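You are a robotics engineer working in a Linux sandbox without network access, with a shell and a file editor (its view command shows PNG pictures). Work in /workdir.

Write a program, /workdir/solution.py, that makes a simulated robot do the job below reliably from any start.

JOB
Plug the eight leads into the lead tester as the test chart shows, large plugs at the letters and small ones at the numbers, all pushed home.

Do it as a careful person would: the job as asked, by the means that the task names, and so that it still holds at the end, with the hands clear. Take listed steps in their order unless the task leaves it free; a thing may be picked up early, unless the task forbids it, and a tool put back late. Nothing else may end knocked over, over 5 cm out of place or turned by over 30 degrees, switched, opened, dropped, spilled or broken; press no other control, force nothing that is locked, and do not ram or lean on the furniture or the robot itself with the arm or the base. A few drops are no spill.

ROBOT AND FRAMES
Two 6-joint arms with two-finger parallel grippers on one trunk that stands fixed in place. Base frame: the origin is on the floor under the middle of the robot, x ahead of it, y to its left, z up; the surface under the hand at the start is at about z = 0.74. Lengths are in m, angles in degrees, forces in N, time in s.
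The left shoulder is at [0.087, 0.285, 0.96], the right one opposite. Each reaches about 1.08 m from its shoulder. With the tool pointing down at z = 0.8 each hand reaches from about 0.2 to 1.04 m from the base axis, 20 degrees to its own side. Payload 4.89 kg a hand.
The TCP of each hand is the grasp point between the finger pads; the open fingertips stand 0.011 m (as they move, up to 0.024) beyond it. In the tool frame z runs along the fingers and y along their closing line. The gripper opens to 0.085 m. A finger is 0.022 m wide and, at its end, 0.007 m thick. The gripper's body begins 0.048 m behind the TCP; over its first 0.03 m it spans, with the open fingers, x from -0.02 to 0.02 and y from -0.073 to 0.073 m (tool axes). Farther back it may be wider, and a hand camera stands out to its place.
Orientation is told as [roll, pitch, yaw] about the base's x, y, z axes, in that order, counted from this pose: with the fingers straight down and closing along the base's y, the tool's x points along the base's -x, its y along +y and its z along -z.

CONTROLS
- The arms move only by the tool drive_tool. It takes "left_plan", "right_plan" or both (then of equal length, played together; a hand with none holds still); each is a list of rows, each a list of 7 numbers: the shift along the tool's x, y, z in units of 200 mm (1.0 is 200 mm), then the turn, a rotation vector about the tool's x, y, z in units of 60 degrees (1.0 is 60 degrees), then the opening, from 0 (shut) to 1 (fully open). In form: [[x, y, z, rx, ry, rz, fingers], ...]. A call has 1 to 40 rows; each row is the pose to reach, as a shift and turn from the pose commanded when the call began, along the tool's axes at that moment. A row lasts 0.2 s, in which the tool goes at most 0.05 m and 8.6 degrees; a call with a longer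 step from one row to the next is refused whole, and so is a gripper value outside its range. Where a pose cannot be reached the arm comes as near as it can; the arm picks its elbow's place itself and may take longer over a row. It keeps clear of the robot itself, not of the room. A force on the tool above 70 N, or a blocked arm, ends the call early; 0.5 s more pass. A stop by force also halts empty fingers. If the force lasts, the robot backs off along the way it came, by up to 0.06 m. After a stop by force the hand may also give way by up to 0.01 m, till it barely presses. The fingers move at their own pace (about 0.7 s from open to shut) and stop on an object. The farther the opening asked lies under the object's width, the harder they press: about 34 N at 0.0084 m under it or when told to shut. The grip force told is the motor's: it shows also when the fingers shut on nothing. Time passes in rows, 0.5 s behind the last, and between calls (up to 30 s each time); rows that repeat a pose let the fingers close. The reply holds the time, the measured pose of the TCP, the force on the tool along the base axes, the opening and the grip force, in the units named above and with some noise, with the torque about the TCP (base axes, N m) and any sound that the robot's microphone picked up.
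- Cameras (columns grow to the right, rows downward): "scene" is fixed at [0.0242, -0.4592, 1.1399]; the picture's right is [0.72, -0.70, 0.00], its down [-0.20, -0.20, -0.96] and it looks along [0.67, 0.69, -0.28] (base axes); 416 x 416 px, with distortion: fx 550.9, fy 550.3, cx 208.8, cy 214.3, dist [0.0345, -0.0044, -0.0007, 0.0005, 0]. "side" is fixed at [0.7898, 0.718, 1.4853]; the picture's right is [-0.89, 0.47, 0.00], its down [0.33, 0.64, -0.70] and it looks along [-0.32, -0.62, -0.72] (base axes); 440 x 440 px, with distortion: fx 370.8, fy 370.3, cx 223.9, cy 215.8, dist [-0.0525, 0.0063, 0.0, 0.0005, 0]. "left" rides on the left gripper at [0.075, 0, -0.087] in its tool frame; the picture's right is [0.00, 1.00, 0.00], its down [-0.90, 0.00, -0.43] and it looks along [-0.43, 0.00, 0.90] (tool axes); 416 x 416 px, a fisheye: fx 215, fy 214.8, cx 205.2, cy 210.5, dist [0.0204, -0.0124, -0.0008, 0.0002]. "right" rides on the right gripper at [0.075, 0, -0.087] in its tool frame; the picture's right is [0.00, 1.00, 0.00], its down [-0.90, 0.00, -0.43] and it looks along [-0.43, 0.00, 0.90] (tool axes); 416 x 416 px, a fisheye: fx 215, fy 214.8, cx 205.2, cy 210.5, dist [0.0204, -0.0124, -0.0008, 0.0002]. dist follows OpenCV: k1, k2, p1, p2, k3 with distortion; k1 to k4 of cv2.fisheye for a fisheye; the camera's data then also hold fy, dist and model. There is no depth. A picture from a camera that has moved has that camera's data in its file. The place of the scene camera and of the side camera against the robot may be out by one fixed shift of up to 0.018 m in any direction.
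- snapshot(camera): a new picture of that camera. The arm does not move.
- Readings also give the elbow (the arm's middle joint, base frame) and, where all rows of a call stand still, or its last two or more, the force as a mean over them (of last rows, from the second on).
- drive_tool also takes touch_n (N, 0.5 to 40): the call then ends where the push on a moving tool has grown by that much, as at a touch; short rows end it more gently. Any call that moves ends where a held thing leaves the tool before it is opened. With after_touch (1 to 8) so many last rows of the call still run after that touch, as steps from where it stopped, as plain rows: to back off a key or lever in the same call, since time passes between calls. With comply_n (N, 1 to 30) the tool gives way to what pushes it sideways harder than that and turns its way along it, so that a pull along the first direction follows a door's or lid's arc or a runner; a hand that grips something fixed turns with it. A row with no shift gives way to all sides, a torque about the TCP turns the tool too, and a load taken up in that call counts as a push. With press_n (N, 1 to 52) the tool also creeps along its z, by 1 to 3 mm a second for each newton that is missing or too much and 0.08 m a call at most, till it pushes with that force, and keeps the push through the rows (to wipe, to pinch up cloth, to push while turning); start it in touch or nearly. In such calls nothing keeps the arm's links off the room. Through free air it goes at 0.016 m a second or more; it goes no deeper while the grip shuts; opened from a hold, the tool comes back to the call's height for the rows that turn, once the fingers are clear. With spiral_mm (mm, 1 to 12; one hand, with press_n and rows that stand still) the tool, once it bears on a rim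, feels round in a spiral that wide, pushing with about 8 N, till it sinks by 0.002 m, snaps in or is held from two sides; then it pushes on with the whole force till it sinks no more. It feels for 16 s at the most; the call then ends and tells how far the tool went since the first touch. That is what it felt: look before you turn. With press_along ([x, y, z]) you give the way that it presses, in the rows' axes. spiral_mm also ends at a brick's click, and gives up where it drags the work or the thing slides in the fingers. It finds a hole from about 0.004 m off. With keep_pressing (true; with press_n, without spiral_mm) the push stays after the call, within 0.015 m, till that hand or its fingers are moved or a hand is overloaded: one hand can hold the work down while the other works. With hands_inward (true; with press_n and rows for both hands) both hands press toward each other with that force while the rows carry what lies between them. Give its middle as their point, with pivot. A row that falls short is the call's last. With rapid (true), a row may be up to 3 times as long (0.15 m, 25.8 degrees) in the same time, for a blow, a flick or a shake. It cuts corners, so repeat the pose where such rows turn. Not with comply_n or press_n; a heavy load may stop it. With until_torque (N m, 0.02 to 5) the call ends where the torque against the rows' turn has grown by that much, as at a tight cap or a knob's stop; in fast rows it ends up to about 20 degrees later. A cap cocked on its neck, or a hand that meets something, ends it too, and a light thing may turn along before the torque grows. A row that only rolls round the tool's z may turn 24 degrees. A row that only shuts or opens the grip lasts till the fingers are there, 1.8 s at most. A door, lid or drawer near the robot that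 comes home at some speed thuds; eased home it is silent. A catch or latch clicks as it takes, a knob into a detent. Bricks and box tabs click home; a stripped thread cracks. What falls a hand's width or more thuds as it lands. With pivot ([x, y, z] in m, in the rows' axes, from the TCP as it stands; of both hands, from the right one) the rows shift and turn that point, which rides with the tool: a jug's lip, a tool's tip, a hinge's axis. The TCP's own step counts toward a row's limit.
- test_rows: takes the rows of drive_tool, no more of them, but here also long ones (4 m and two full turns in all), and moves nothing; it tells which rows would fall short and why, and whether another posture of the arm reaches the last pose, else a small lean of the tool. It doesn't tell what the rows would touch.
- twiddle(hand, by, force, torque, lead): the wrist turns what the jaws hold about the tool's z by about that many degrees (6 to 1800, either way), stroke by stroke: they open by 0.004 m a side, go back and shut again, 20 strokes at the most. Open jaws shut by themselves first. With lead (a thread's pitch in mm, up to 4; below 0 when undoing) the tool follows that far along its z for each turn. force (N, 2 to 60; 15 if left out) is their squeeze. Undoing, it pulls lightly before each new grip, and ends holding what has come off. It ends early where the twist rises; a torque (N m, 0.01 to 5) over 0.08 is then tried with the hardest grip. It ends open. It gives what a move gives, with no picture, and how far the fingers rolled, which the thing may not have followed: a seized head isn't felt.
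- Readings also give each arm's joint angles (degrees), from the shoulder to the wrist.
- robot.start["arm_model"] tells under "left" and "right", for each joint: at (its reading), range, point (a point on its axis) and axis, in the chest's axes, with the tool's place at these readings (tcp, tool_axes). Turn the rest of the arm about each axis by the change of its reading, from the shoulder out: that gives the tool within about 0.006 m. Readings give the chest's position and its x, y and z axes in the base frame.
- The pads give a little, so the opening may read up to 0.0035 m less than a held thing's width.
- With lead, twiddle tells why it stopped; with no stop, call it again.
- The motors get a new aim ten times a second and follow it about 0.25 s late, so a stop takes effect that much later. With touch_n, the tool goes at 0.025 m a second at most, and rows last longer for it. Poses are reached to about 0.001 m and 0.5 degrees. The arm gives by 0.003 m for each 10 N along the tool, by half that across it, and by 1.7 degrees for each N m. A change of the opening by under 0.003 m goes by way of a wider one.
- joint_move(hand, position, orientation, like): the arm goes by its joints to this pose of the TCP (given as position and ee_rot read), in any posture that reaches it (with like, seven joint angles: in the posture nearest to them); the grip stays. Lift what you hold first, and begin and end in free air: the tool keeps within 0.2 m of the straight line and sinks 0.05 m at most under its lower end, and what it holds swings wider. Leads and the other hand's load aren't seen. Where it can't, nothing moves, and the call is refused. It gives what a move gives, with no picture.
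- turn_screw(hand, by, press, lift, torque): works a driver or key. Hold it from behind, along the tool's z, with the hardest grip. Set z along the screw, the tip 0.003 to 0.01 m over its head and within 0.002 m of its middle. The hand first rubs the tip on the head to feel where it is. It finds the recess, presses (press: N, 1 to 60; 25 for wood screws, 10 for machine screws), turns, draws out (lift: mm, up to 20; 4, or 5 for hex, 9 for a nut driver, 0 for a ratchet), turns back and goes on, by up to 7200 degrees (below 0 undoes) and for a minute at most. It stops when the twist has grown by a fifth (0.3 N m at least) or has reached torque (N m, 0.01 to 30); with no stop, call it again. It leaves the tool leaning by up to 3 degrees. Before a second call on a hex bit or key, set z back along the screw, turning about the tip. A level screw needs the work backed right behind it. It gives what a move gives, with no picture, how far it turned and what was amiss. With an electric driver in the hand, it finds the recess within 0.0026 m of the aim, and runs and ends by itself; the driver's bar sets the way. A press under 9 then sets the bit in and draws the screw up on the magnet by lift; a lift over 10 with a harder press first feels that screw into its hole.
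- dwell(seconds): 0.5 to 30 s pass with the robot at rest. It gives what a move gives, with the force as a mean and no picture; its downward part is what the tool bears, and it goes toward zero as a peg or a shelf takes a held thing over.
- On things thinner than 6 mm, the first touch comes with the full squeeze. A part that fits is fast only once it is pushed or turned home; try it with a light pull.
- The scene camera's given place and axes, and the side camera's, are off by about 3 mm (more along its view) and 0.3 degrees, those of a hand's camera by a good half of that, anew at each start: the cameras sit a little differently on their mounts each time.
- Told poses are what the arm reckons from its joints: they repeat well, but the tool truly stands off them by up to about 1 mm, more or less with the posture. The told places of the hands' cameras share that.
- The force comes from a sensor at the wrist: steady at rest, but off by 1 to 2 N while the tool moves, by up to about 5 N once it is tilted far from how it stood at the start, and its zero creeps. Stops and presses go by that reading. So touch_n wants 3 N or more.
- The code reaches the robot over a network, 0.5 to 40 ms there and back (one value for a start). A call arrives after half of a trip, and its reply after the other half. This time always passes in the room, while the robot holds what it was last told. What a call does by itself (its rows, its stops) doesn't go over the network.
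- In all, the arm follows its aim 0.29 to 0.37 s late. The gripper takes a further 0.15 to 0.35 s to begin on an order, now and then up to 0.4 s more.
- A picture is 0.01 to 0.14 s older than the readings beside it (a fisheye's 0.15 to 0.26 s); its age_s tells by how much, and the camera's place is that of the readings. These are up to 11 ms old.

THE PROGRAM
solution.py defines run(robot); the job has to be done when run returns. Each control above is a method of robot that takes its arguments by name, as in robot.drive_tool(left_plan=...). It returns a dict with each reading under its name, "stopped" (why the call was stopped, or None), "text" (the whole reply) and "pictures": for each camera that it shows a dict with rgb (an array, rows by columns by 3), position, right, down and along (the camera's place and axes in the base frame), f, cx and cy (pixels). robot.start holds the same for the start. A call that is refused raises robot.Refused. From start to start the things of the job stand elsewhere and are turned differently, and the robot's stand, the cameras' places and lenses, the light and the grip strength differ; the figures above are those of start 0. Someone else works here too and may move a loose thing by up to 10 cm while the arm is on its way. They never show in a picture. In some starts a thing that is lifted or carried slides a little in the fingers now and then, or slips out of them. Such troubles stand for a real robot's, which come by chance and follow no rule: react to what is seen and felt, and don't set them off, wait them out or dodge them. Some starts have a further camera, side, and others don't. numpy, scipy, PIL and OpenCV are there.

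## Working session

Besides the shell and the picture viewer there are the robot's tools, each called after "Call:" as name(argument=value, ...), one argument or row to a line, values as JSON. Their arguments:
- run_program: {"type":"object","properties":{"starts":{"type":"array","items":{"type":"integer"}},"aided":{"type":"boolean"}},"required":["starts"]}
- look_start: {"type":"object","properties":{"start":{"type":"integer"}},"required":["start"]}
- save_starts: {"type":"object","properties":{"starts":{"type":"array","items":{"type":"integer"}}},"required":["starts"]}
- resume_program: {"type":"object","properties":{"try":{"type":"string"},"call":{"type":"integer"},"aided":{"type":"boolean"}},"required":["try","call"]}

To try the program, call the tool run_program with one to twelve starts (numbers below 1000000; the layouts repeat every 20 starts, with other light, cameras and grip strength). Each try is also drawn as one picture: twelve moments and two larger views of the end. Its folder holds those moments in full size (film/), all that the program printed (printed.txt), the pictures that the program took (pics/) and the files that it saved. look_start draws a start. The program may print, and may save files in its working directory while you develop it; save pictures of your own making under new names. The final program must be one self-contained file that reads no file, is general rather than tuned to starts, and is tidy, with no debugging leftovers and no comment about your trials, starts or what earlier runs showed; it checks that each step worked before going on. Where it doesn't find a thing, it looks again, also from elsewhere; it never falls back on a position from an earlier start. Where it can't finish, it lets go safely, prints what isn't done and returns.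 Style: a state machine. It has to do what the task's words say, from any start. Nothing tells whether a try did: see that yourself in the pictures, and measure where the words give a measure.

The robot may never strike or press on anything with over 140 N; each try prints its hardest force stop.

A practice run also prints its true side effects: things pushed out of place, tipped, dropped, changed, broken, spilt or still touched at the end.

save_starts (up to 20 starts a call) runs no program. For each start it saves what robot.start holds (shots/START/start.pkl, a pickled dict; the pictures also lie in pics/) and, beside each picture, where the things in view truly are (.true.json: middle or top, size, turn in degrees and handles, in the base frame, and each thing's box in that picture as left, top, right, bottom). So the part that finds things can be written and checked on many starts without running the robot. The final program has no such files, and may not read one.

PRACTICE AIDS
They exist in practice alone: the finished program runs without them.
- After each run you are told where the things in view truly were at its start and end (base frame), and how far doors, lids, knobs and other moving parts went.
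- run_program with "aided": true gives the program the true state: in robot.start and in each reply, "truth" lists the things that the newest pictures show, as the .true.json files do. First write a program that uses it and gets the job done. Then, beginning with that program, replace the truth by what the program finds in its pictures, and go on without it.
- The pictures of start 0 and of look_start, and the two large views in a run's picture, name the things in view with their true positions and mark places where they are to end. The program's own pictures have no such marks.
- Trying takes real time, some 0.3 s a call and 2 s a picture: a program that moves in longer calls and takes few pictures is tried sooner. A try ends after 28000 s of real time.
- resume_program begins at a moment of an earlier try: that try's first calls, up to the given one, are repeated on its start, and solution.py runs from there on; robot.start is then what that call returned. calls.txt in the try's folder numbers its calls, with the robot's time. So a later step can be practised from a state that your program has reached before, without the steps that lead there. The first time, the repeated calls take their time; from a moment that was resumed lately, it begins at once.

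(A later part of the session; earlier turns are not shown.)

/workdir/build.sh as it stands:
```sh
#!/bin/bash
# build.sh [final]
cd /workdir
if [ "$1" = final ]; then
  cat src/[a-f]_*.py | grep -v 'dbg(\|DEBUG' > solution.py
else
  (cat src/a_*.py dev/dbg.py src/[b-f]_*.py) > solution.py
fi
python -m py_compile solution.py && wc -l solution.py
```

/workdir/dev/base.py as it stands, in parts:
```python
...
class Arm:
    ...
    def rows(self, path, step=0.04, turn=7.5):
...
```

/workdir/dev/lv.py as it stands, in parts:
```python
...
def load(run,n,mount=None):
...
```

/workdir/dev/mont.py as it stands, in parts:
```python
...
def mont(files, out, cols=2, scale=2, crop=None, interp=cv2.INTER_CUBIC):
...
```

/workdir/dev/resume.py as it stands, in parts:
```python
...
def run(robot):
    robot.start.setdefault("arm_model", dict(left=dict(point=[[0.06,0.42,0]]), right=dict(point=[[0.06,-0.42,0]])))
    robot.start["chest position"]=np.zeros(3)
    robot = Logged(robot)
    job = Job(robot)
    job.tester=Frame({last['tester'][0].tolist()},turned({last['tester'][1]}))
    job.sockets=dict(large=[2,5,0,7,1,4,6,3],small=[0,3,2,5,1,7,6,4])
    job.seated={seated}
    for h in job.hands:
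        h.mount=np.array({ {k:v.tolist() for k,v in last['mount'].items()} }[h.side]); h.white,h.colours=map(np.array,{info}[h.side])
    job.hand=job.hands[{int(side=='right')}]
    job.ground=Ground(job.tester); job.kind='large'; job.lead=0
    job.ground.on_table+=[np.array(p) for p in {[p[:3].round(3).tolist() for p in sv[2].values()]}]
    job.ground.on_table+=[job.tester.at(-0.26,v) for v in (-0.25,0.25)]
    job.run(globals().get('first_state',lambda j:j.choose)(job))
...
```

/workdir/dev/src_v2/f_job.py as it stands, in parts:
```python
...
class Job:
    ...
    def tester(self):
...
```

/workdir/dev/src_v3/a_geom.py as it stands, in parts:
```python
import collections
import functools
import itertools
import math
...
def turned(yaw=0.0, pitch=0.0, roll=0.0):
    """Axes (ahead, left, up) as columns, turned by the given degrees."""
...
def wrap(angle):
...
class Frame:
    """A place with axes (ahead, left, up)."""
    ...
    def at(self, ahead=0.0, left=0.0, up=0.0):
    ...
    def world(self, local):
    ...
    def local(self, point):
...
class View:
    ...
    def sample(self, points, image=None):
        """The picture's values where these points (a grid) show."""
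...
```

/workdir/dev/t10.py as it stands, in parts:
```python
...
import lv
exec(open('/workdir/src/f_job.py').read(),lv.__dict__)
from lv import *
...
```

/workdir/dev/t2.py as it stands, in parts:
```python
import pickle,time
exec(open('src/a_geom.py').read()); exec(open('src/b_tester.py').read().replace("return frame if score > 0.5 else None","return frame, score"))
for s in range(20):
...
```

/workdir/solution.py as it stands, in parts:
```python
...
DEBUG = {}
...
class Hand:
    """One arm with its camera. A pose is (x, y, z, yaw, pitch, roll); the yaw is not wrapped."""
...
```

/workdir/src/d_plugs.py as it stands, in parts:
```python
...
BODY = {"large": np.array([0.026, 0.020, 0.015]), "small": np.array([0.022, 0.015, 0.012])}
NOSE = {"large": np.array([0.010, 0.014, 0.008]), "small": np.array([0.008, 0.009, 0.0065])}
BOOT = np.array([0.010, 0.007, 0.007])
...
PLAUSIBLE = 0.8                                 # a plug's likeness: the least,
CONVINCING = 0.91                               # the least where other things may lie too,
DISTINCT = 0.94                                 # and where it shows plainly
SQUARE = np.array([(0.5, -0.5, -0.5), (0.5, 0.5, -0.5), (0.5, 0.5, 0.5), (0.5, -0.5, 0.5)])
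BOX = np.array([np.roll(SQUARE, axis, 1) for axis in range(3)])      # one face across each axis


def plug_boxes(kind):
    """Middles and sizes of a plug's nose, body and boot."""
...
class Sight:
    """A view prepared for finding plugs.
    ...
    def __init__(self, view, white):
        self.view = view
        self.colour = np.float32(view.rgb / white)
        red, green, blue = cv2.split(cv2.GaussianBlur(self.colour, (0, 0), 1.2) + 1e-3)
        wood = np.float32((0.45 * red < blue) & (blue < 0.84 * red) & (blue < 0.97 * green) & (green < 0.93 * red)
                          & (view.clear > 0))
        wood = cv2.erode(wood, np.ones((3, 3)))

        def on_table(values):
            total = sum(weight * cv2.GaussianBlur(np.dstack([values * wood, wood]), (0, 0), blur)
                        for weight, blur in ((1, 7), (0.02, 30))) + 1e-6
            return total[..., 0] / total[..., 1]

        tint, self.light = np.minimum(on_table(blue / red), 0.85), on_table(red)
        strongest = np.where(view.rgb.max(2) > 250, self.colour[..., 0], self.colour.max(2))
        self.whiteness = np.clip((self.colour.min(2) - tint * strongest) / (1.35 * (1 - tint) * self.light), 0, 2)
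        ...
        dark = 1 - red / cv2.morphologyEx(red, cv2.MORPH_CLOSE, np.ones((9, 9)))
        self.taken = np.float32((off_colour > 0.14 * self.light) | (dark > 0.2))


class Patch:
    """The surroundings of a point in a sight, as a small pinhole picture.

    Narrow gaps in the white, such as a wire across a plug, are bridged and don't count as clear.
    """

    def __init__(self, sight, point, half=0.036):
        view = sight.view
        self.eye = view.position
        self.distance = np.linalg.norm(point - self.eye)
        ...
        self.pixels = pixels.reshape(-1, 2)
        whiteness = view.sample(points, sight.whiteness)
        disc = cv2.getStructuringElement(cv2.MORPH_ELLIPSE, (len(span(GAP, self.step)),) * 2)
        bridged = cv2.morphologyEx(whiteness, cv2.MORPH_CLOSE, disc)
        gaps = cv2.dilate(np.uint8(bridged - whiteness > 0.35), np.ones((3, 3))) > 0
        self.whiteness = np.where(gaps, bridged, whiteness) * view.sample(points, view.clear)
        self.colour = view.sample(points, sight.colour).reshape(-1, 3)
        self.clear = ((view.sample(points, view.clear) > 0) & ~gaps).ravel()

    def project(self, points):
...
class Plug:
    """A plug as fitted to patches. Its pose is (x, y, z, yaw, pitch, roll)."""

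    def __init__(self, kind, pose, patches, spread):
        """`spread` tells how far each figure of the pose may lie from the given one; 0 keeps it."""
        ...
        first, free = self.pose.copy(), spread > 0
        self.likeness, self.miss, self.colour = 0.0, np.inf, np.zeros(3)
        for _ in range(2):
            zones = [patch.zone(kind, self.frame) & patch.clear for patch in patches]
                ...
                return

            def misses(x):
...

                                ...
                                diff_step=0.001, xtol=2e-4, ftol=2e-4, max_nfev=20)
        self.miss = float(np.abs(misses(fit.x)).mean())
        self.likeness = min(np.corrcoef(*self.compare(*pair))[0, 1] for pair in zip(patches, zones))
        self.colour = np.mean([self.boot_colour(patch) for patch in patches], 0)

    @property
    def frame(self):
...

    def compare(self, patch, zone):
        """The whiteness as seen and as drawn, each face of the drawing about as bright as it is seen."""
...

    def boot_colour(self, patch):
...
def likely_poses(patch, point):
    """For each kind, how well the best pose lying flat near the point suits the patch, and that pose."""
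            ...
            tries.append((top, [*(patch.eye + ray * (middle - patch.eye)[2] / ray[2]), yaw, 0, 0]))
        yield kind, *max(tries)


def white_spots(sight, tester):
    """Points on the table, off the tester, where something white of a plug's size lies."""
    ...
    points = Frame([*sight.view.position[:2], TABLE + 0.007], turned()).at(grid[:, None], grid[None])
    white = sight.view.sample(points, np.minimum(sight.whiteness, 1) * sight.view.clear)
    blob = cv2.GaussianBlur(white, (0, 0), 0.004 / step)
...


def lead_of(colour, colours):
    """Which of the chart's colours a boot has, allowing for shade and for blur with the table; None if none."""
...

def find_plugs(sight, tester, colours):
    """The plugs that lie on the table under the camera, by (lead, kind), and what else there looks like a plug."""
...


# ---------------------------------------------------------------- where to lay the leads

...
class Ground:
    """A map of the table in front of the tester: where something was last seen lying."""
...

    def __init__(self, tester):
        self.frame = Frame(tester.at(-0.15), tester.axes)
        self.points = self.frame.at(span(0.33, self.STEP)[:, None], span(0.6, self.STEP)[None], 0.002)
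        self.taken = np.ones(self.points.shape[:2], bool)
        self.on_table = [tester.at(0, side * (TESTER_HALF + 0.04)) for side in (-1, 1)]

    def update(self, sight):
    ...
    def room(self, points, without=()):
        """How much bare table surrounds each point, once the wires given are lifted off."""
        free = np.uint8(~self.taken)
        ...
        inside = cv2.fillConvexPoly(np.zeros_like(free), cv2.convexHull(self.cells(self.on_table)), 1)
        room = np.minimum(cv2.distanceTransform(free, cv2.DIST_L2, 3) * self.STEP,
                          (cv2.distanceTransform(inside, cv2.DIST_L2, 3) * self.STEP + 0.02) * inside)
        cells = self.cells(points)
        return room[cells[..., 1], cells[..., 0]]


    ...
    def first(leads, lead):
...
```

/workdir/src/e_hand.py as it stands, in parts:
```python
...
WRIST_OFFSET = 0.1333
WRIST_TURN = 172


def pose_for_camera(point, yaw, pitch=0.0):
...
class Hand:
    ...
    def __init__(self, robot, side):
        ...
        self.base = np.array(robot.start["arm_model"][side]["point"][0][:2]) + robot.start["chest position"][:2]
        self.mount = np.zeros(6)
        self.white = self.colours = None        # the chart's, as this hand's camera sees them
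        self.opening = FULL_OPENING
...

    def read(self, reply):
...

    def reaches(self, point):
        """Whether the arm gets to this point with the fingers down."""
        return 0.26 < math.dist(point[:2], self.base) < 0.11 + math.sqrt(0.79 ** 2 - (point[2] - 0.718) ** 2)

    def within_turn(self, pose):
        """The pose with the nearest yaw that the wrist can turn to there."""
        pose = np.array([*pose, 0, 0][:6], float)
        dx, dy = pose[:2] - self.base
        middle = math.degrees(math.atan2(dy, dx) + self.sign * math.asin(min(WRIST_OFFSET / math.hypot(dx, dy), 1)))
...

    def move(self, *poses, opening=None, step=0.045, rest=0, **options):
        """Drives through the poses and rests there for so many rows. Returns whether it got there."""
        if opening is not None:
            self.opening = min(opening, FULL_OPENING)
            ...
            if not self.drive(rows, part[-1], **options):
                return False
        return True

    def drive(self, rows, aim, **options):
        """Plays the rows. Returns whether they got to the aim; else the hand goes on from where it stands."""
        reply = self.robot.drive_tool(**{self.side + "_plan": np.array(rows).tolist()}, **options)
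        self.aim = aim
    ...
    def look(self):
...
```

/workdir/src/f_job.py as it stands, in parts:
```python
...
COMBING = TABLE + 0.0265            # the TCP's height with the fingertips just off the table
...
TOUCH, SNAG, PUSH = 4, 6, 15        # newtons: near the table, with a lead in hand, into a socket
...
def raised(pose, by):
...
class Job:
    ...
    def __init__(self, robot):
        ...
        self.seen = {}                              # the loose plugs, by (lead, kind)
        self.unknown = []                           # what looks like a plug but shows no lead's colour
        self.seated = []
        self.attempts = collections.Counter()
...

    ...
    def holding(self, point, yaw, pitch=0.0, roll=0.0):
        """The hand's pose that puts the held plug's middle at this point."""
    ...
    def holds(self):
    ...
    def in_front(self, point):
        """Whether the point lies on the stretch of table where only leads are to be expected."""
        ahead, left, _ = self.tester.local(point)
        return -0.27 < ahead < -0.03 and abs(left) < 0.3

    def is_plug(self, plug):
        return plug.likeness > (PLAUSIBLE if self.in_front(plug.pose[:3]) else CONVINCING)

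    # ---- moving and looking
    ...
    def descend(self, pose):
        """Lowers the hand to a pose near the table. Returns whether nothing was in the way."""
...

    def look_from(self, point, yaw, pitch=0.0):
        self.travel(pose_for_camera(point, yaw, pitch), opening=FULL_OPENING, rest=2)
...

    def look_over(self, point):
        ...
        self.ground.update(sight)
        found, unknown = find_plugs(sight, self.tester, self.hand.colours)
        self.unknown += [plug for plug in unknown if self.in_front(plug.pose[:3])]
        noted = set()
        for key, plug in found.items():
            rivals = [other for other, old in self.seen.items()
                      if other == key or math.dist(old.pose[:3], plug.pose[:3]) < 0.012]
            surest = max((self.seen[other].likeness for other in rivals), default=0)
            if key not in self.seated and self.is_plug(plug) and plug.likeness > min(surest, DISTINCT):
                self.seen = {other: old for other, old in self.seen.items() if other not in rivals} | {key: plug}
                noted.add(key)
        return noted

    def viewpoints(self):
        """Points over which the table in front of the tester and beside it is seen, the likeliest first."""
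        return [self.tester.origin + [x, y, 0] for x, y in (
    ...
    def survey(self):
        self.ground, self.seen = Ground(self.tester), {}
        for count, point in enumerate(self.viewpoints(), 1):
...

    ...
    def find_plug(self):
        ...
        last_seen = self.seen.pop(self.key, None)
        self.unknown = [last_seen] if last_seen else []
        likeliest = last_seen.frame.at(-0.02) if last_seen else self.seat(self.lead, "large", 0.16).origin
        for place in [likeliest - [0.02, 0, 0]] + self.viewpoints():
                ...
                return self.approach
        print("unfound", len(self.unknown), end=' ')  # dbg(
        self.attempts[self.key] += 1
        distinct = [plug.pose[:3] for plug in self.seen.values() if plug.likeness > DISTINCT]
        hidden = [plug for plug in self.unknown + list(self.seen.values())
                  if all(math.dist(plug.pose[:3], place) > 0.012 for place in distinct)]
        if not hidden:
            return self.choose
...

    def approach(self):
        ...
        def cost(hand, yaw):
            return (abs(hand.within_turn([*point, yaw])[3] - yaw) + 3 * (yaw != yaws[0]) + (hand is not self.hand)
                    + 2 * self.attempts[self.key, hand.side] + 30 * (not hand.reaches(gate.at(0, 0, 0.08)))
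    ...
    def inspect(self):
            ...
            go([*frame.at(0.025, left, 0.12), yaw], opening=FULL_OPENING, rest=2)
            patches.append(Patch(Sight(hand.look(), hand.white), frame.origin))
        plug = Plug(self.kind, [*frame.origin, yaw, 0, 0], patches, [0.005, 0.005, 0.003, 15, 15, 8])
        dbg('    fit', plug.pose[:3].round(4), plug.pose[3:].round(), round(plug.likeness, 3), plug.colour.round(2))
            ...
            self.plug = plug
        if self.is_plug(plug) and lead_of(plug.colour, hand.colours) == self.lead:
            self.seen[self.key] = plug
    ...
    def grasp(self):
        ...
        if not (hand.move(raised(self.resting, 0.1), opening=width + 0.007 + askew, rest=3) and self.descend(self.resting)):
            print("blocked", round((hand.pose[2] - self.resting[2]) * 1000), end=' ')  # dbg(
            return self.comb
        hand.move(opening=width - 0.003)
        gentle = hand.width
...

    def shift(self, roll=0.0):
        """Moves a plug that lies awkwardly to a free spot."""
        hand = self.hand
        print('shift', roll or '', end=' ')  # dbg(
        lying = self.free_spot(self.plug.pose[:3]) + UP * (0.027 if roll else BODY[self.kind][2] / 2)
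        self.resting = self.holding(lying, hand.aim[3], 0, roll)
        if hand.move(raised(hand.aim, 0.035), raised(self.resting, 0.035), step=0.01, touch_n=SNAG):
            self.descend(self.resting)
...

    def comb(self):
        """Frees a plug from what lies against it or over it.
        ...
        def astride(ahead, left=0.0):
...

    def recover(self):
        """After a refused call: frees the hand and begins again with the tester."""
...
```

```bash
cd /workdir && cp -r src dev/src_v4 && python - <<'E'
p='src/d_plugs.py'; s=open(p).read()
def rep(a,b):
    global s
    assert s.count(a)==1,(s.count(a),a)
    s=s.replace(a,b)
rep('''        self.view = view
        self.colour = np.float32(view.rgb / white)
''','''        self.view, self.clear = view, view.clear
        self.colour = np.float32(view.rgb / white)
''')
rep('''        self.taken = np.float32((off_colour > 0.14 * self.light) | (dark > 0.2))
''','''        self.taken = np.float32((off_colour > 0.14 * self.light) | (dark > 0.2))

    def without(self, plugs):
        """The same sight with these plugs blotted out."""
        rest = copy.copy(self)
        rest.clear = self.clear.copy()
        for plug in plugs:
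            for middle, size in zip(*plug_boxes(plug.kind)):
                corners = self.view.project(plug.frame.world(middle + CORNERS * (size + 0.0015)))
                cv2.fillConvexPoly(rest.clear, cv2.convexHull(np.int32(corners.round())), 0)
        return rest
''')
rep('''BOX = np.array([np.roll(SQUARE, axis, 1) for axis in range(3)])      # one face across each axis
''','''BOX = np.array([np.roll(SQUARE, axis, 1) for axis in range(3)])      # one face across each axis
CORNERS = np.concatenate([SQUARE, -SQUARE])
''')
rep('''        whiteness = view.sample(points, sight.whiteness)
''','''        clear = view.sample(points, sight.clear) > 0
        whiteness = view.sample(points, sight.whiteness) * clear
''')
rep('''        self.whiteness = np.where(gaps, bridged, whiteness) * view.sample(points, view.clear)
''','''        self.whiteness = np.where(gaps, bridged, whiteness)
''')
rep('''        self.clear = ((view.sample(points, view.clear) > 0) & ~gaps).ravel()
''','''        self.clear = (clear & ~gaps).ravel()
''')
rep('''np.minimum(sight.whiteness, 1) * sight.view.clear)''','''np.minimum(sight.whiteness, 1) * sight.clear)''')
i=s.index('def find_plugs'); j=s.index('# ---------------------------------------------------------------- where to lay')
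s=s[:i]+'''def plug_at(sight, spot, colours):
    """The plug that best explains a white spot, one with a lead's boot if there is one; None if it is no plug."""
    patch, plugs = Patch(sight, spot), []
    for score, kind, pose in sorted(likely_poses(patch, spot), reverse=True):
        if score > 0.62 and not any(plug.likeness > DISTINCT for plug in plugs):
            plugs.append(Plug(kind, pose, [patch], FLAT, colours))
    dbg('      try', [(p.kind, round(p.likeness, 2), p.lead) for p in plugs])
    return max(plugs, key=lambda plug: plug.likeness + 0.15 * (plug.lead is not None), default=None)


def find_plugs(sight, tester, colours):
    """What lies on the table under the camera and looks like a plug.

    Each lead's plug is blotted out once it is found, so that another one that touches it shows by itself.
    """
    known, unknown, tried = [], [], []
    while spots := [spot for spot in white_spots(sight.without(known), tester)
                    if all(math.dist(spot, other) > 0.006 for other in tried)]:
        tried.append(spots[0])
        if plug := plug_at(sight.without(known), spots[0], colours):
            (known if plug.lead is not None and plug.likeness > 0.7 else unknown).append(plug)
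    for index, plug in enumerate(known):
        if others := plug.neighbours(known):
            known[index] = Plug(plug.kind, plug.pose, [Patch(sight.without(others), plug.pose[:3])], FLAT, colours)
    for plug in known + unknown: dbg('    spot', (tester.local(plug.pose[:3])[:2] * 1000).astype(int), plug.kind, round(plug.likeness, 2), np.round(plug.colour, 2), plug.lead, round(wrap(plug.pose[3] - tester.yaw)))
    return known + unknown


'''+s[j:]
rep('''        yield kind, *max(tries)
''','''        score, pose = max(tries)
        yield score, kind, pose
''')
rep('''    def __init__(self, kind, pose, patches, spread):''','''    def __init__(self, kind, pose, patches, spread, colours):''')
rep('''        self.likeness, self.miss, self.colour = 0.0, np.inf, np.zeros(3)
''','''        self.likeness, self.lead = 0.0, None
        self.colour = np.zeros(3)  # dbg(
''')
rep('''        self.miss = float(np.abs(misses(fit.x)).mean())
''','''        self.pose[free] = first[free] + (fit.x - 10) * spread[free]
''')
rep('''        self.colour = np.mean([self.boot_colour(patch) for patch in patches], 0)
''','''        self.lead = lead_of(np.mean([self.boot_colour(patch) for patch in patches], 0), colours)
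        self.colour = np.mean([self.boot_colour(patch) for patch in patches], 0)  # dbg(
''')
rep('''    def compare(self, patch, zone):''','''    def neighbours(self, plugs):
        return [plug for plug in plugs if 0.012 < math.dist(plug.pose[:3], self.pose[:3]) < 0.045]

    def compare(self, patch, zone):''')
rep('''SQUARE = np''','''FLAT = [0.003, 0.003, 0, 10, 0, 0]              # how far a fit may go from its first pose: lying flat,
FREE = [0.005, 0.005, 0.003, 15, 15, 8]         # and lying anyhow
SQUARE = np''')
open(p,'w').write(s)
p='src/a_geom.py'; s=open(p).read()
rep('import collections\n','import collections\nimport copy\n')
open(p,'w').write(s)
E
cat > dev/t17.py <<'E'
from seq import *
import lv
def dbg(*a):
    if a[0].strip()=='spot' and -280<a[1][0] and (a[3]<0.97 or '-a' in sys.argv): print(*a)
lv.dbg=dbg
ims=[]
for run,ns in (('019_start62',(246,248,372,410)),('018_start47',(102,142,144,146)),('016_start56',(287,304)),('016_start51',(365,396)),('016_start47',(310,371)),('018_start47',(129,))):
  for n in ns:
    v=load(run,n); h=v.r['hand']; T=Frame(h['tester'][0],turned(h['tester'][1])); t0=time.time(); print(run,n)
    ps=find_plugs(Sight(v,h['white']),T,h['colours'])
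    ims.append(overlay(v,ps,f'{n} {time.time()-t0:.1f}s'))
mont(ims,'/workdir/v/a.png',4,1)
E
cat >> dev/lv.py <<'E'
def overlay(v,ps,tag,half=60,sc=3):
    im=cv2.resize(np.uint8(255*(v.rgb[...,::-1]/255)**0.8),None,fx=sc,fy=sc,interpolation=cv2.INTER_CUBIC)
    for p in ps:
        for m,s in zip(*plug_boxes(p.kind)):
            c=(v.project(p.frame.world(m+CORNERS*s))+0.5)*sc
            cv2.polylines(im,[cv2.convexHull(np.int32(c))],True,(0,255,0) if p.lead is not None else (0,0,255),1)
        c=np.int32(v.project(p.pose[:3])*sc); cv2.putText(im,('ROYGBUPK'[p.lead] if p.lead is not None else '?')+f'{p.likeness*100:.0f}',(int(c[0])-14,int(c[1])+4),0,0.42,(0,0,0),1,cv2.LINE_AA)
    bad=min([p for p in ps if p.pose[0]>0.2] or ps,key=lambda p:p.likeness-0.1*bool(p.neighbours(ps))-0.3*(p.lead is not None)); c=np.clip(np.int32(v.project(bad.pose[:3])),half,416-half)*sc
    im=np.ascontiguousarray(im[c[1]-half*sc:c[1]+half*sc,c[0]-half*sc:c[0]+half*sc]); cv2.putText(im,tag,(3,13),0,0.45,(0,255,255),1,cv2.LINE_AA); return im
E
cd dev && python t17.py
```

```text
019_start62 246
    spot [-199  -31] small 0.95 [0.76 0.4  0.15] 1 -89
019_start62 248Traceback (most recent call last):
  File "/workdir/dev/t17.py", line 11, in <module>
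    ims.append(overlay(v,ps,f'{n} {time.time()-t0:.1f}s'))
               ~~~~~~~^^^^^^^^^^^^^^^^^^^^^^^^^^^^^^^^^^^
  File "/workdir/dev/lv.py", line 23, in overlay
    bad=min([p for p in ps if p.pose[0]>0.2] or ps,key=lambda p:p.likeness-0.1*bool(p.neighbours(ps))-0.3*(p.lead is not None)); c=np.clip(np.int32(v.project(bad.pose[:3])),half,416-half)*sc
ValueError: min() iterable argument is empty
```

View /workdir/v/a.png

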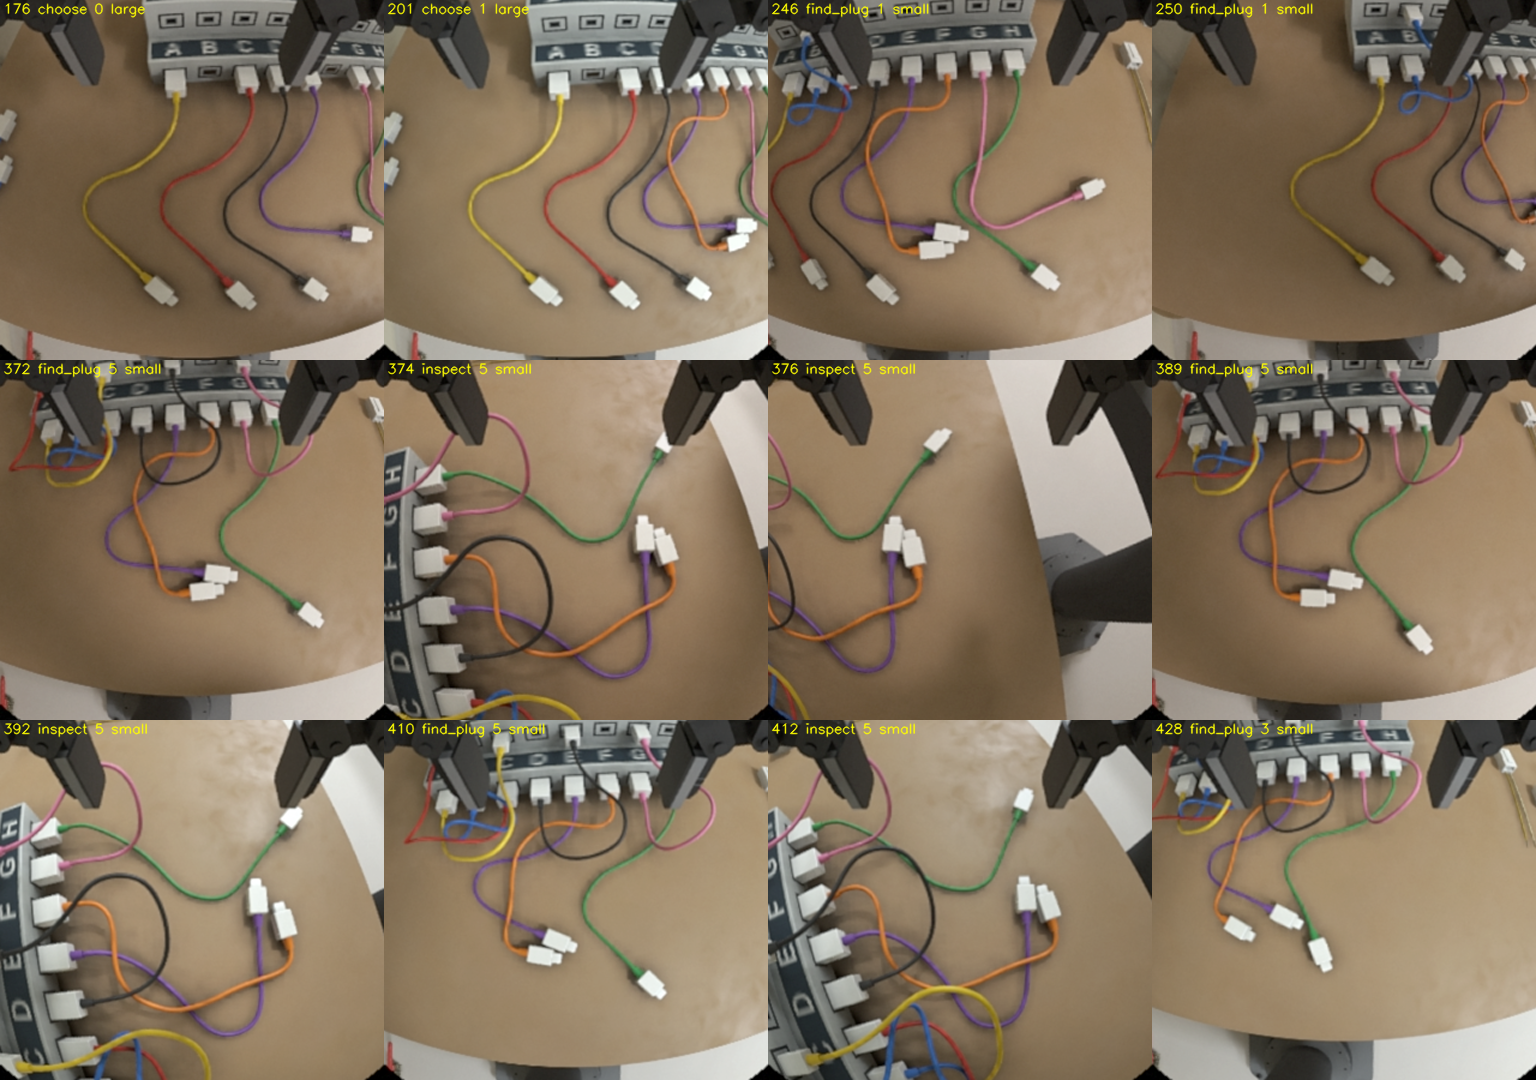

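```bash
cd /workdir/dev && sed -i 's/(246,248,372,410)/(246,252,254,372,410)/; s/    ims.append(overlay/    if ps: ims.append(overlay/' t17.py && python t17.py
```

```text
019_start62 246
    spot [-199  -31] small 0.95 [0.76 0.4  0.15] 1 -89
019_start62 252
    spot [-236 -129] small 0.95 [0.26 0.45 0.27] 3 -139
019_start62 254
    spot [-196  -32] small 0.81 [0.74 0.65 0.58] None -61
019_start62 372
    spot [-199  -31] small 0.95 [0.73 0.39 0.14] 1 -90
019_start62 410
018_start47 102
    spot [-101  145] large 0.96 [0.27 0.25 0.24] 7 70
018_start47 142
    spot [-71 106] small 0.94 [0.26 0.23 0.2 ] 7 53
018_start47 144
    spot [-237 -297] small 0.96 [0.8  0.51 0.59] 6 -4
    spot [-187 -271] large 0.96 [0.76 0.47 0.54] 6 -5
018_start47 146
    spot [-186 -270] large 0.95 [0.84 0.53 0.62] 6 -4
016_start56 287
    spot [-174  272] small 0.96 [0.91 0.77 0.25] 2 172
    spot [-139  267] small 0.95 [0.34 0.51 0.87] 4 145
016_start56 304
    spot [-138  267] small 0.95 [0.34 0.51 0.88] 4 149
016_start51 365
    spot [-185  118] small 0.82 [0.6  0.25 0.22] 0 -144
    spot [-207  108] small 0.88 [0.96 0.96 0.94] None -164
016_start51 396
    spot [-196  196] small 0.96 [0.29 0.41 0.68] 4 134
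016_start47 310
    spot [-182   51] small 0.96 [0.85 0.72 0.23] 2 -101
016_start47 371
    spot [-178   50] small 0.94 [0.76 0.63 0.23] 2 -102
018_start47 129
    spot [ -66 -419] large 0.89 [0.56 0.45 0.34] None 180
    spot [ -22 -469] large 0.87 [0.71 0.6  0.49] None 175
    spot [   0 -370] large 0.87 [0.66 0.55 0.43] None 175
```

View /workdir/v/a.png

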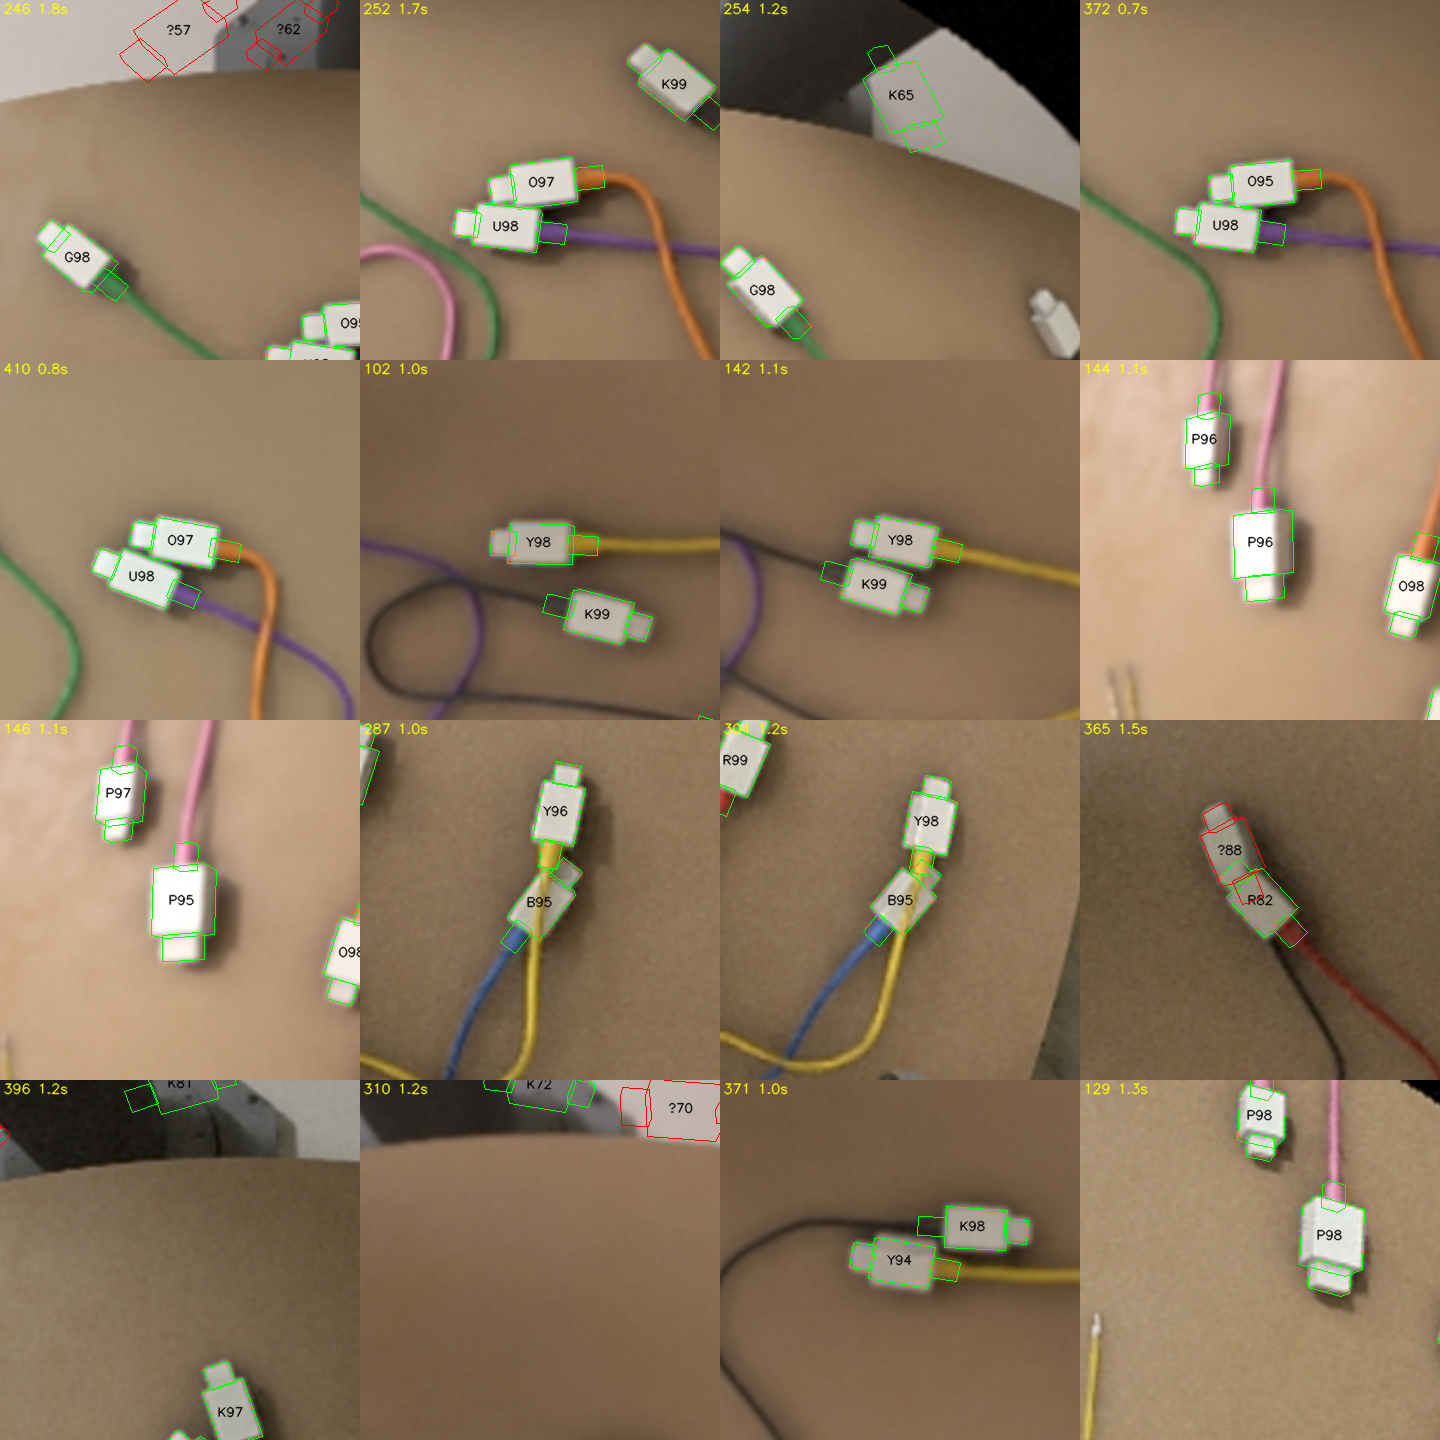

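```bash
cd /workdir && python - <<'E'
def rep(a,b,n=1):
    global s
    assert s.count(a)==n,(s.count(a),a)
    s=s.replace(a,b)
p='src/d_plugs.py'; s=open(p).read()
rep('''    def neighbours(self, plugs):
        return [plug for plug in plugs if 0.012 < math.dist(plug.pose[:3], self.pose[:3]) < 0.045]

''','')
rep('''        self.likeness, self.lead = 0.0, None
''','''        self.likeness, self.lead, self.neighbours = 0.0, None, []
''')
rep('''    for index, plug in enumerate(known):
        if others := plug.neighbours(known):
            known[index] = Plug(plug.kind, plug.pose, [Patch(sight.without(others), plug.pose[:3])], FLAT, colours)
    for plug in known + unknown: dbg(''','''    plugs = known + unknown
    for index, plug in enumerate(plugs):
        neighbours = [other for other in plugs[:len(known)] if 0.012 < plug.distance(other) < 0.045]
        if neighbours:
            patch = Patch(sight.without(neighbours), plug.pose[:3])
            plugs[index] = Plug(plug.kind, plug.pose, [patch], FLAT, colours)
            plugs[index].neighbours = neighbours
    for plug in plugs: dbg(''')
rep('''    return known + unknown
''','''    return plugs
''')
rep('''    def compare(self, patch, zone):''','''    def distance(self, other):
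        return math.dist(self.pose[:3], other.pose[:3])

    def compare(self, patch, zone):''')
rep('''    def __init__(self, tester):
        self.frame = Frame(tester.at(-0.15), tester.axes)
''','''    def __init__(self, tester, hands):
        self.frame = Frame(tester.at(-0.15), tester.axes)
''')
rep('''        self.taken = np.ones(self.points.shape[:2], bool)
''','''        self.taken = np.ones(self.points.shape[:2], bool)
        self.reach = np.max([hand.clearance(self.points) for hand in hands], 0)
''')
rep('''"""How much bare table surrounds each point, once the wires given are lifted off."""''','''"""How much bare table within reach surrounds each point, once the wires given are lifted off."""''')
rep('''        room = np.minimum(cv2.distanceTransform(free, cv2.DIST_L2, 3) * self.STEP,
                          (cv2.distanceTransform(inside, cv2.DIST_L2, 3) * self.STEP + 0.02) * inside)
''','''        room = np.min([cv2.distanceTransform(free, cv2.DIST_L2, 3) * self.STEP, self.reach * 2 - 0.035,
                       (cv2.distanceTransform(inside, cv2.DIST_L2, 3) * self.STEP + 0.02) * inside], 0)
''')
open(p,'w').write(s)

p='src/e_hand.py'; s=open(p).read()
rep('''WRIST_TURN = 172
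''','''WRIST_TURN = 172
KEEP_OFF = 0.277, 0.31, 0.235               # how near a hand may come to its arm's base, the other's, and the trunk
''')
rep('''    def reaches(self, point):
        """Whether the arm gets to this point with the fingers down."""
        return 0.26 < math.dist(point[:2], self.base) < 0.11 + math.sqrt(0.79 ** 2 - (point[2] - 0.718) ** 2)

    def within_turn(self, pose):
        """The pose with the nearest yaw that the wrist can turn to there."""
        pose = np.array([*pose, 0, 0][:6], float)
''','''    def clearance(self, points):
        """How far inside the arm's reach these points lie, with the fingers down."""
        own, other = (np.linalg.norm(points[..., :2] - base, axis=-1) for base in (self.base, self.other_base))
        farthest = 0.11 + np.sqrt(0.79 ** 2 - (points[..., 2] - 0.718) ** 2)
        return np.min([own - KEEP_OFF[0], other - KEEP_OFF[1], points[..., 0] - KEEP_OFF[2], farthest - own], 0)

    def reaches(self, point):
        return self.clearance(point) > 0

    def feasible(self, pose):
        """The nearest pose that keeps off the other arm, with a yaw that the wrist can turn to there."""
        pose = np.array([*pose, 0, 0][:6], float)
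        pose[:2] += (pose[:2] - self.other_base) * max(KEEP_OFF[1] / math.dist(pose[:2], self.other_base) - 1, 0)
''')
rep('''        self.mount = np.zeros(6)
''','''        self.other_base = self.base * [1, -1]
        self.mount = np.zeros(6)
''')
s=s.replace('within_turn','feasible')
rep('''                return False
        return True

    def drive''','''                return False
        if rest:
            self.aim = np.array([*self.pose[:3], *self.aim[3:]])
        return True

    def drive''')
rep('''        """Drives through the poses and rests there for so many rows. Returns whether it got there."""
''','''        """Drives through the poses. Returns whether it got there.

        After rows of `rest` the hand goes on from its measured place, so that small errors don't add up.
        """
''')
rep("step=0.045, rest=0","step=0.044, rest=0")
open(p,'w').write(s)

p='src/f_job.py'; s=open(p).read()
s=s.replace('within_turn','feasible')
rep('Ground(self.tester)','Ground(self.tester, self.hands)')
rep('''        return -0.27 < ahead < -0.03 and abs(left) < 0.3
''','''        return -0.27 < ahead < -0.03 and abs(left) < 0.3 and point[0] > KEEP_OFF[2]
''')
rep('''        found, unknown = find_plugs(sight, self.tester, self.hand.colours)
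        self.unknown += [plug for plug in unknown if self.in_front(plug.pose[:3])]
        noted = set()
        for key, plug in found.items():
            rivals = [other for other, old in self.seen.items()
                      if other == key or math.dist(old.pose[:3], plug.pose[:3]) < 0.012]
            surest = max((self.seen[other].likeness for other in rivals), default=0)
            if key not in self.seated and self.is_plug(plug) and plug.likeness > min(surest, DISTINCT):
                self.seen = {other: old for other, old in self.seen.items() if other not in rivals} | {key: plug}
                noted.add(key)
        return noted
''','''        noted = set()
        for plug in sorted(find_plugs(sight, self.tester, self.hand.colours), key=lambda plug: plug.likeness):
            key = plug.lead, plug.kind
            rivals = [other for other, old in self.seen.items() if other == key or old.distance(plug) < 0.012]
            surest = max((self.seen[other].likeness for other in rivals), default=0)
            if key not in self.seated and self.is_plug(plug) and plug.likeness > min(surest, DISTINCT):
                self.seen = {other: old for other, old in self.seen.items() if other not in rivals} | {key: plug}
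                noted.add(key)
            if self.in_front(plug.pose[:3]):
                self.glimpsed.append(plug)
        return noted & self.seen.keys()
''')
rep('''        return plug.likeness > (PLAUSIBLE if self.in_front(plug.pose[:3]) else CONVINCING)
''','''        return plug.lead is not None and plug.likeness > (PLAUSIBLE if self.in_front(plug.pose[:3]) else CONVINCING)
''')
rep('''        self.unknown = []                           # what looks like a plug but shows no lead's colour
''','''        self.glimpsed = []                          # all that looked like a plug during a search
''')
rep('''        self.unknown = [last_seen] if last_seen else []
''','''        self.glimpsed = [last_seen] if last_seen else []
''')
rep('len(self.unknown)','len(self.glimpsed)')
rep('''        distinct = [plug.pose[:3] for plug in self.seen.values() if plug.likeness > DISTINCT]
        hidden = [plug for plug in self.unknown + list(self.seen.values())
                  if all(math.dist(plug.pose[:3], place) > 0.012 for place in distinct)]
''','''        distinct = [plug for plug in self.seen.values() if plug.likeness > DISTINCT]
        hidden = [plug for plug in self.glimpsed if all(plug.distance(other) > 0.012 for other in distinct)]
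''')
rep('''Patch(Sight(hand.look(), hand.white), frame.origin))''','''Patch(Sight(hand.look(), hand.white).without(self.plug.neighbours), frame.origin))''')
rep('''patches, [0.005, 0.005, 0.003, 15, 15, 8])''','''patches, FREE, hand.colours)''')
rep('''lead_of(plug.colour, hand.colours) == self.lead''','''plug.lead == self.lead''')
rep('''            print("blocked", round((hand.pose[2] - self.resting[2]) * 1000), end=' ')  # dbg(
            return self.comb
''','''            print("blocked", round((hand.pose[2] - self.resting[2]) * 1000), end=' ')  # dbg(
            return self.tug if self.attempts[self.key] % 2 else self.comb
''')
rep('''    def shift(self, roll=0.0):
        """Moves a plug that lies awkwardly to a free spot."""
''','''    def shift(self, roll=0.0, held_at=0.0):
        """Moves a plug that lies awkwardly to a free spot."""
''')
rep('''        self.resting = self.holding(lying, hand.aim[3], 0, roll)
''','''        self.resting = self.holding(lying + held_at * turned(hand.aim[3])[:, 0], hand.aim[3], 0, roll)
''')
i=s.index('    def comb(self):'); j=s.index('    def recover(self):')
s=s[:i]+'''    def tug(self):
        """Pinches a crowded plug by its boot or its nose, draws it out that way and moves it to a free spot."""
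        hand, end = self.hand, BODY[self.kind][0] / 2 + 0.013
        print('tug', end=' ')  # dbg(
        for ahead, width in ((-end, BOOT[1]), (end, NOSE[self.kind][1])):
            if self.straddle(ahead, width + 0.006):
                hand.move(opening=0)
                print(ahead, hand.width, end=' ')  # dbg(
                if hand.width < 0.003:
                    return self.let_go
                hand.move(self.astride(2 * ahead), step=0.005, touch_n=TOUCH)
                return self.shift(held_at=ahead)
        return self.comb

    def comb(self):
        """Frees a plug from what lies against it or over it.

        The fingers slide astride along it, sway, and then draw it out the way they came.
        """
        hand, width = self.hand, BODY[self.kind][1]
        print('comb', end=' ')  # dbg(
        for start in (-0.025, 0.03, -0.042, 0.045)[::1 if self.attempts[self.key] % 4 else -1]:
            if self.straddle(start, width + 0.009):
                print(start, end=' ')  # dbg(
                stroke = (-math.copysign(0.025, start), 0), (0, 0), (0, 0.018), (0, -0.018), (0, 0)
                hand.move(*(self.astride(*place) for place in stroke), step=0.005, touch_n=TOUCH)
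                hand.move(opening=width - 0.003)
                if self.holds():
                    hand.move(self.astride(math.copysign(0.04, start)), step=0.005, touch_n=TOUCH)
                break
        return self.let_go

'''+s[j:]
rep('''    def look_from(self''','''    def astride(self, ahead, left=0.0):
        """The hand's pose just off the table at a place in the plug's frame, the fingers along the plug."""
        yaw = self.plug.pose[3]
        return self.hand.feasible([*Frame([*self.plug.pose[:2], COMBING], turned(yaw)).at(ahead, left), yaw])

    def straddle(self, ahead, opening):
        """Sets the fingers down on either side of the plug's axis. Returns whether there was room for them."""
        hand, pose = self.hand, self.astride(ahead)
        if hand.opening < hand.width - 0.002:
            hand.move(opening=hand.width + 0.004)
        hand.move([*hand.aim[:2], max(hand.aim[2], COMBING + 0.035), *hand.aim[3:]])
        return (self.tester.local(pose[:3])[0] < -0.045
                and hand.move(raised(pose, 0.035), opening=opening, step=0.025, rest=3) and self.descend(pose))

    def look_from(self''')
open(p,'w').write(s)
E
sed -i 's/Ground(job.tester)/Ground(job.tester,job.hands)/' dev/resume.py; sed -i 's/bool(p.neighbours(ps))/bool(p.neighbours)/' dev/lv.py; ./build.sh; cd dev; python t17.py; grep -n "feasible\|reaches" ../src/*.py
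```

```text
1285 solution.py
019_start62 246
    spot [-199  -31] small 0.95 [0.76 0.4  0.15] 1 -89
019_start62 252
    spot [-236 -129] small 0.95 [0.26 0.45 0.27] 3 -139
019_start62 254
019_start62 372
    spot [-199  -31] small 0.95 [0.73 0.39 0.14] 1 -90
019_start62 410
018_start47 102
    spot [-101  145] large 0.96 [0.27 0.25 0.24] 7 70
018_start47 142
    spot [-71 106] small 0.94 [0.26 0.23 0.2 ] 7 53
018_start47 144
    spot [-237 -297] small 0.96 [0.8  0.51 0.59] 6 -4
    spot [-187 -271] large 0.96 [0.76 0.47 0.54] 6 -5
018_start47 146
    spot [-186 -270] large 0.95 [0.84 0.53 0.62] 6 -4
016_start56 287
    spot [-174  272] small 0.96 [0.91 0.77 0.25] 2 172
    spot [-139  267] small 0.95 [0.34 0.51 0.87] 4 145
016_start56 304
    spot [-138  267] small 0.95 [0.34 0.51 0.88] 4 149
016_start51 365
    spot [-185  118] small 0.82 [0.6  0.25 0.22] 0 -144
016_start51 396
    spot [-196  196] small 0.96 [0.29 0.41 0.68] 4 134
016_start47 310
    spot [-182   51] small 0.96 [0.85 0.72 0.23] 2 -101
016_start47 371
    spot [-178   50] small 0.94 [0.76 0.63 0.23] 2 -102
018_start47 129
    spot [ -66 -419] large 0.89 [0.56 0.45 0.34] None 180
    spot [ -22 -469] large 0.87 [0.71 0.6  0.49] None 175
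    spot [   0 -370] large 0.87 [0.66 0.55 0.43] None 175
../src/e_hand.py:50:    def reaches(self, point):
../src/e_hand.py:53:    def feasible(self, pose):
../src/e_hand.py:70:        for pose in map(self.feasible, poses or [self.aim]):
../src/e_hand.py:73:            path += [self.feasible(last + (pose - last) * (i + 1) / count) for i in range(count)]
../src/f_job.py:116:        return self.hand.feasible([*Frame([*self.plug.pose[:2], COMBING], turned(yaw)).at(ahead, left), yaw])
../src/f_job.py:134:        while not (able := [hand for hand in self.hands if hand.reaches(pose_for_camera(point, 0))]):
../src/f_job.py:180:                spotted = self.hand.reaches(pose_for_camera(point, yaw)) and spot_tester(self.look_from(point, yaw))
../src/f_job.py:282:            return (abs(hand.feasible([*point, yaw])[3] - yaw) + 3 * (yaw != yaws[0]) + (hand is not self.hand)
../src/f_job.py:283:                    + 2 * self.attempts[self.key, hand.side] + 30 * (not hand.reaches(gate.at(0, 0, 0.08)))
../src/f_job.py:284:                    + 30 * (not hand.reaches(top)) + 300 * (not hand.reaches(point)))
../src/f_job.py:321:        self.resting = hand.feasible(self.holding(point, yaw, pitch * follows))
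../src/f_job.py:336:        return self.lift if follows and hand.reaches(self.gate(*self.key).at(0, 0, 0.08)) else self.shift
../src/f_job.py:345:        elif not hand.reaches(top):
```

```bash
cd /workdir && python - <<'E'
def rep(a,b,n=1):
    global s
    assert s.count(a)==n,(s.count(a),a)
    s=s.replace(a,b)
p='src/d_plugs.py'; s=open(p).read()
rep("self.reach * 2 - 0.035,","self.reach - 0.015,")
open(p,'w').write(s)
E
cat > dev/drop.py <<'E'

# test harness: lets plugs go in mid-carry, to exercise the recovery
import random as _rnd
_R = _rnd.Random(int(_tm.time()))
_move = Hand.move
def _dropping(self, *poses, **kw):
    job = DEBUG.get('job')
    if job and DEBUG.get('drop') and poses and job.holds() and 'step' in kw:
        DEBUG['drop'] -= 1
        if not DEBUG['drop']:
            k = _R.randrange(len(poses)); a = self.feasible(poses[k - 1]) if k else self.aim; f = _R.uniform(0.2, 1)
            _move(self, *poses[:k], a + (self.feasible(poses[k]) - a) * f, **kw)
            _move(self, opening=self.width + 0.012); _move(self, rest=2); _move(self, opening=0)
            print('DROP', *(job.tester.local(self.pose[:3]) * 1000).round().astype(int), end=' ')
            return False
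    return _move(self, *poses, **kw)
Hand.move = _dropping
_lift = Job.lift
def lift(self):
    DEBUG['job'] = self
    DEBUG['drop'] = (_R.randint(1, 3 if self.kind == 'large' else 2)) if self.attempts[self.key] == 1 and _R.random() < 0.3 else 0
    return _lift(self)
Job.lift = lift
E
./build.sh; cat dev/drop.py >> solution.py; python -m py_compile solution.py
```

```text
1285 solution.py
```

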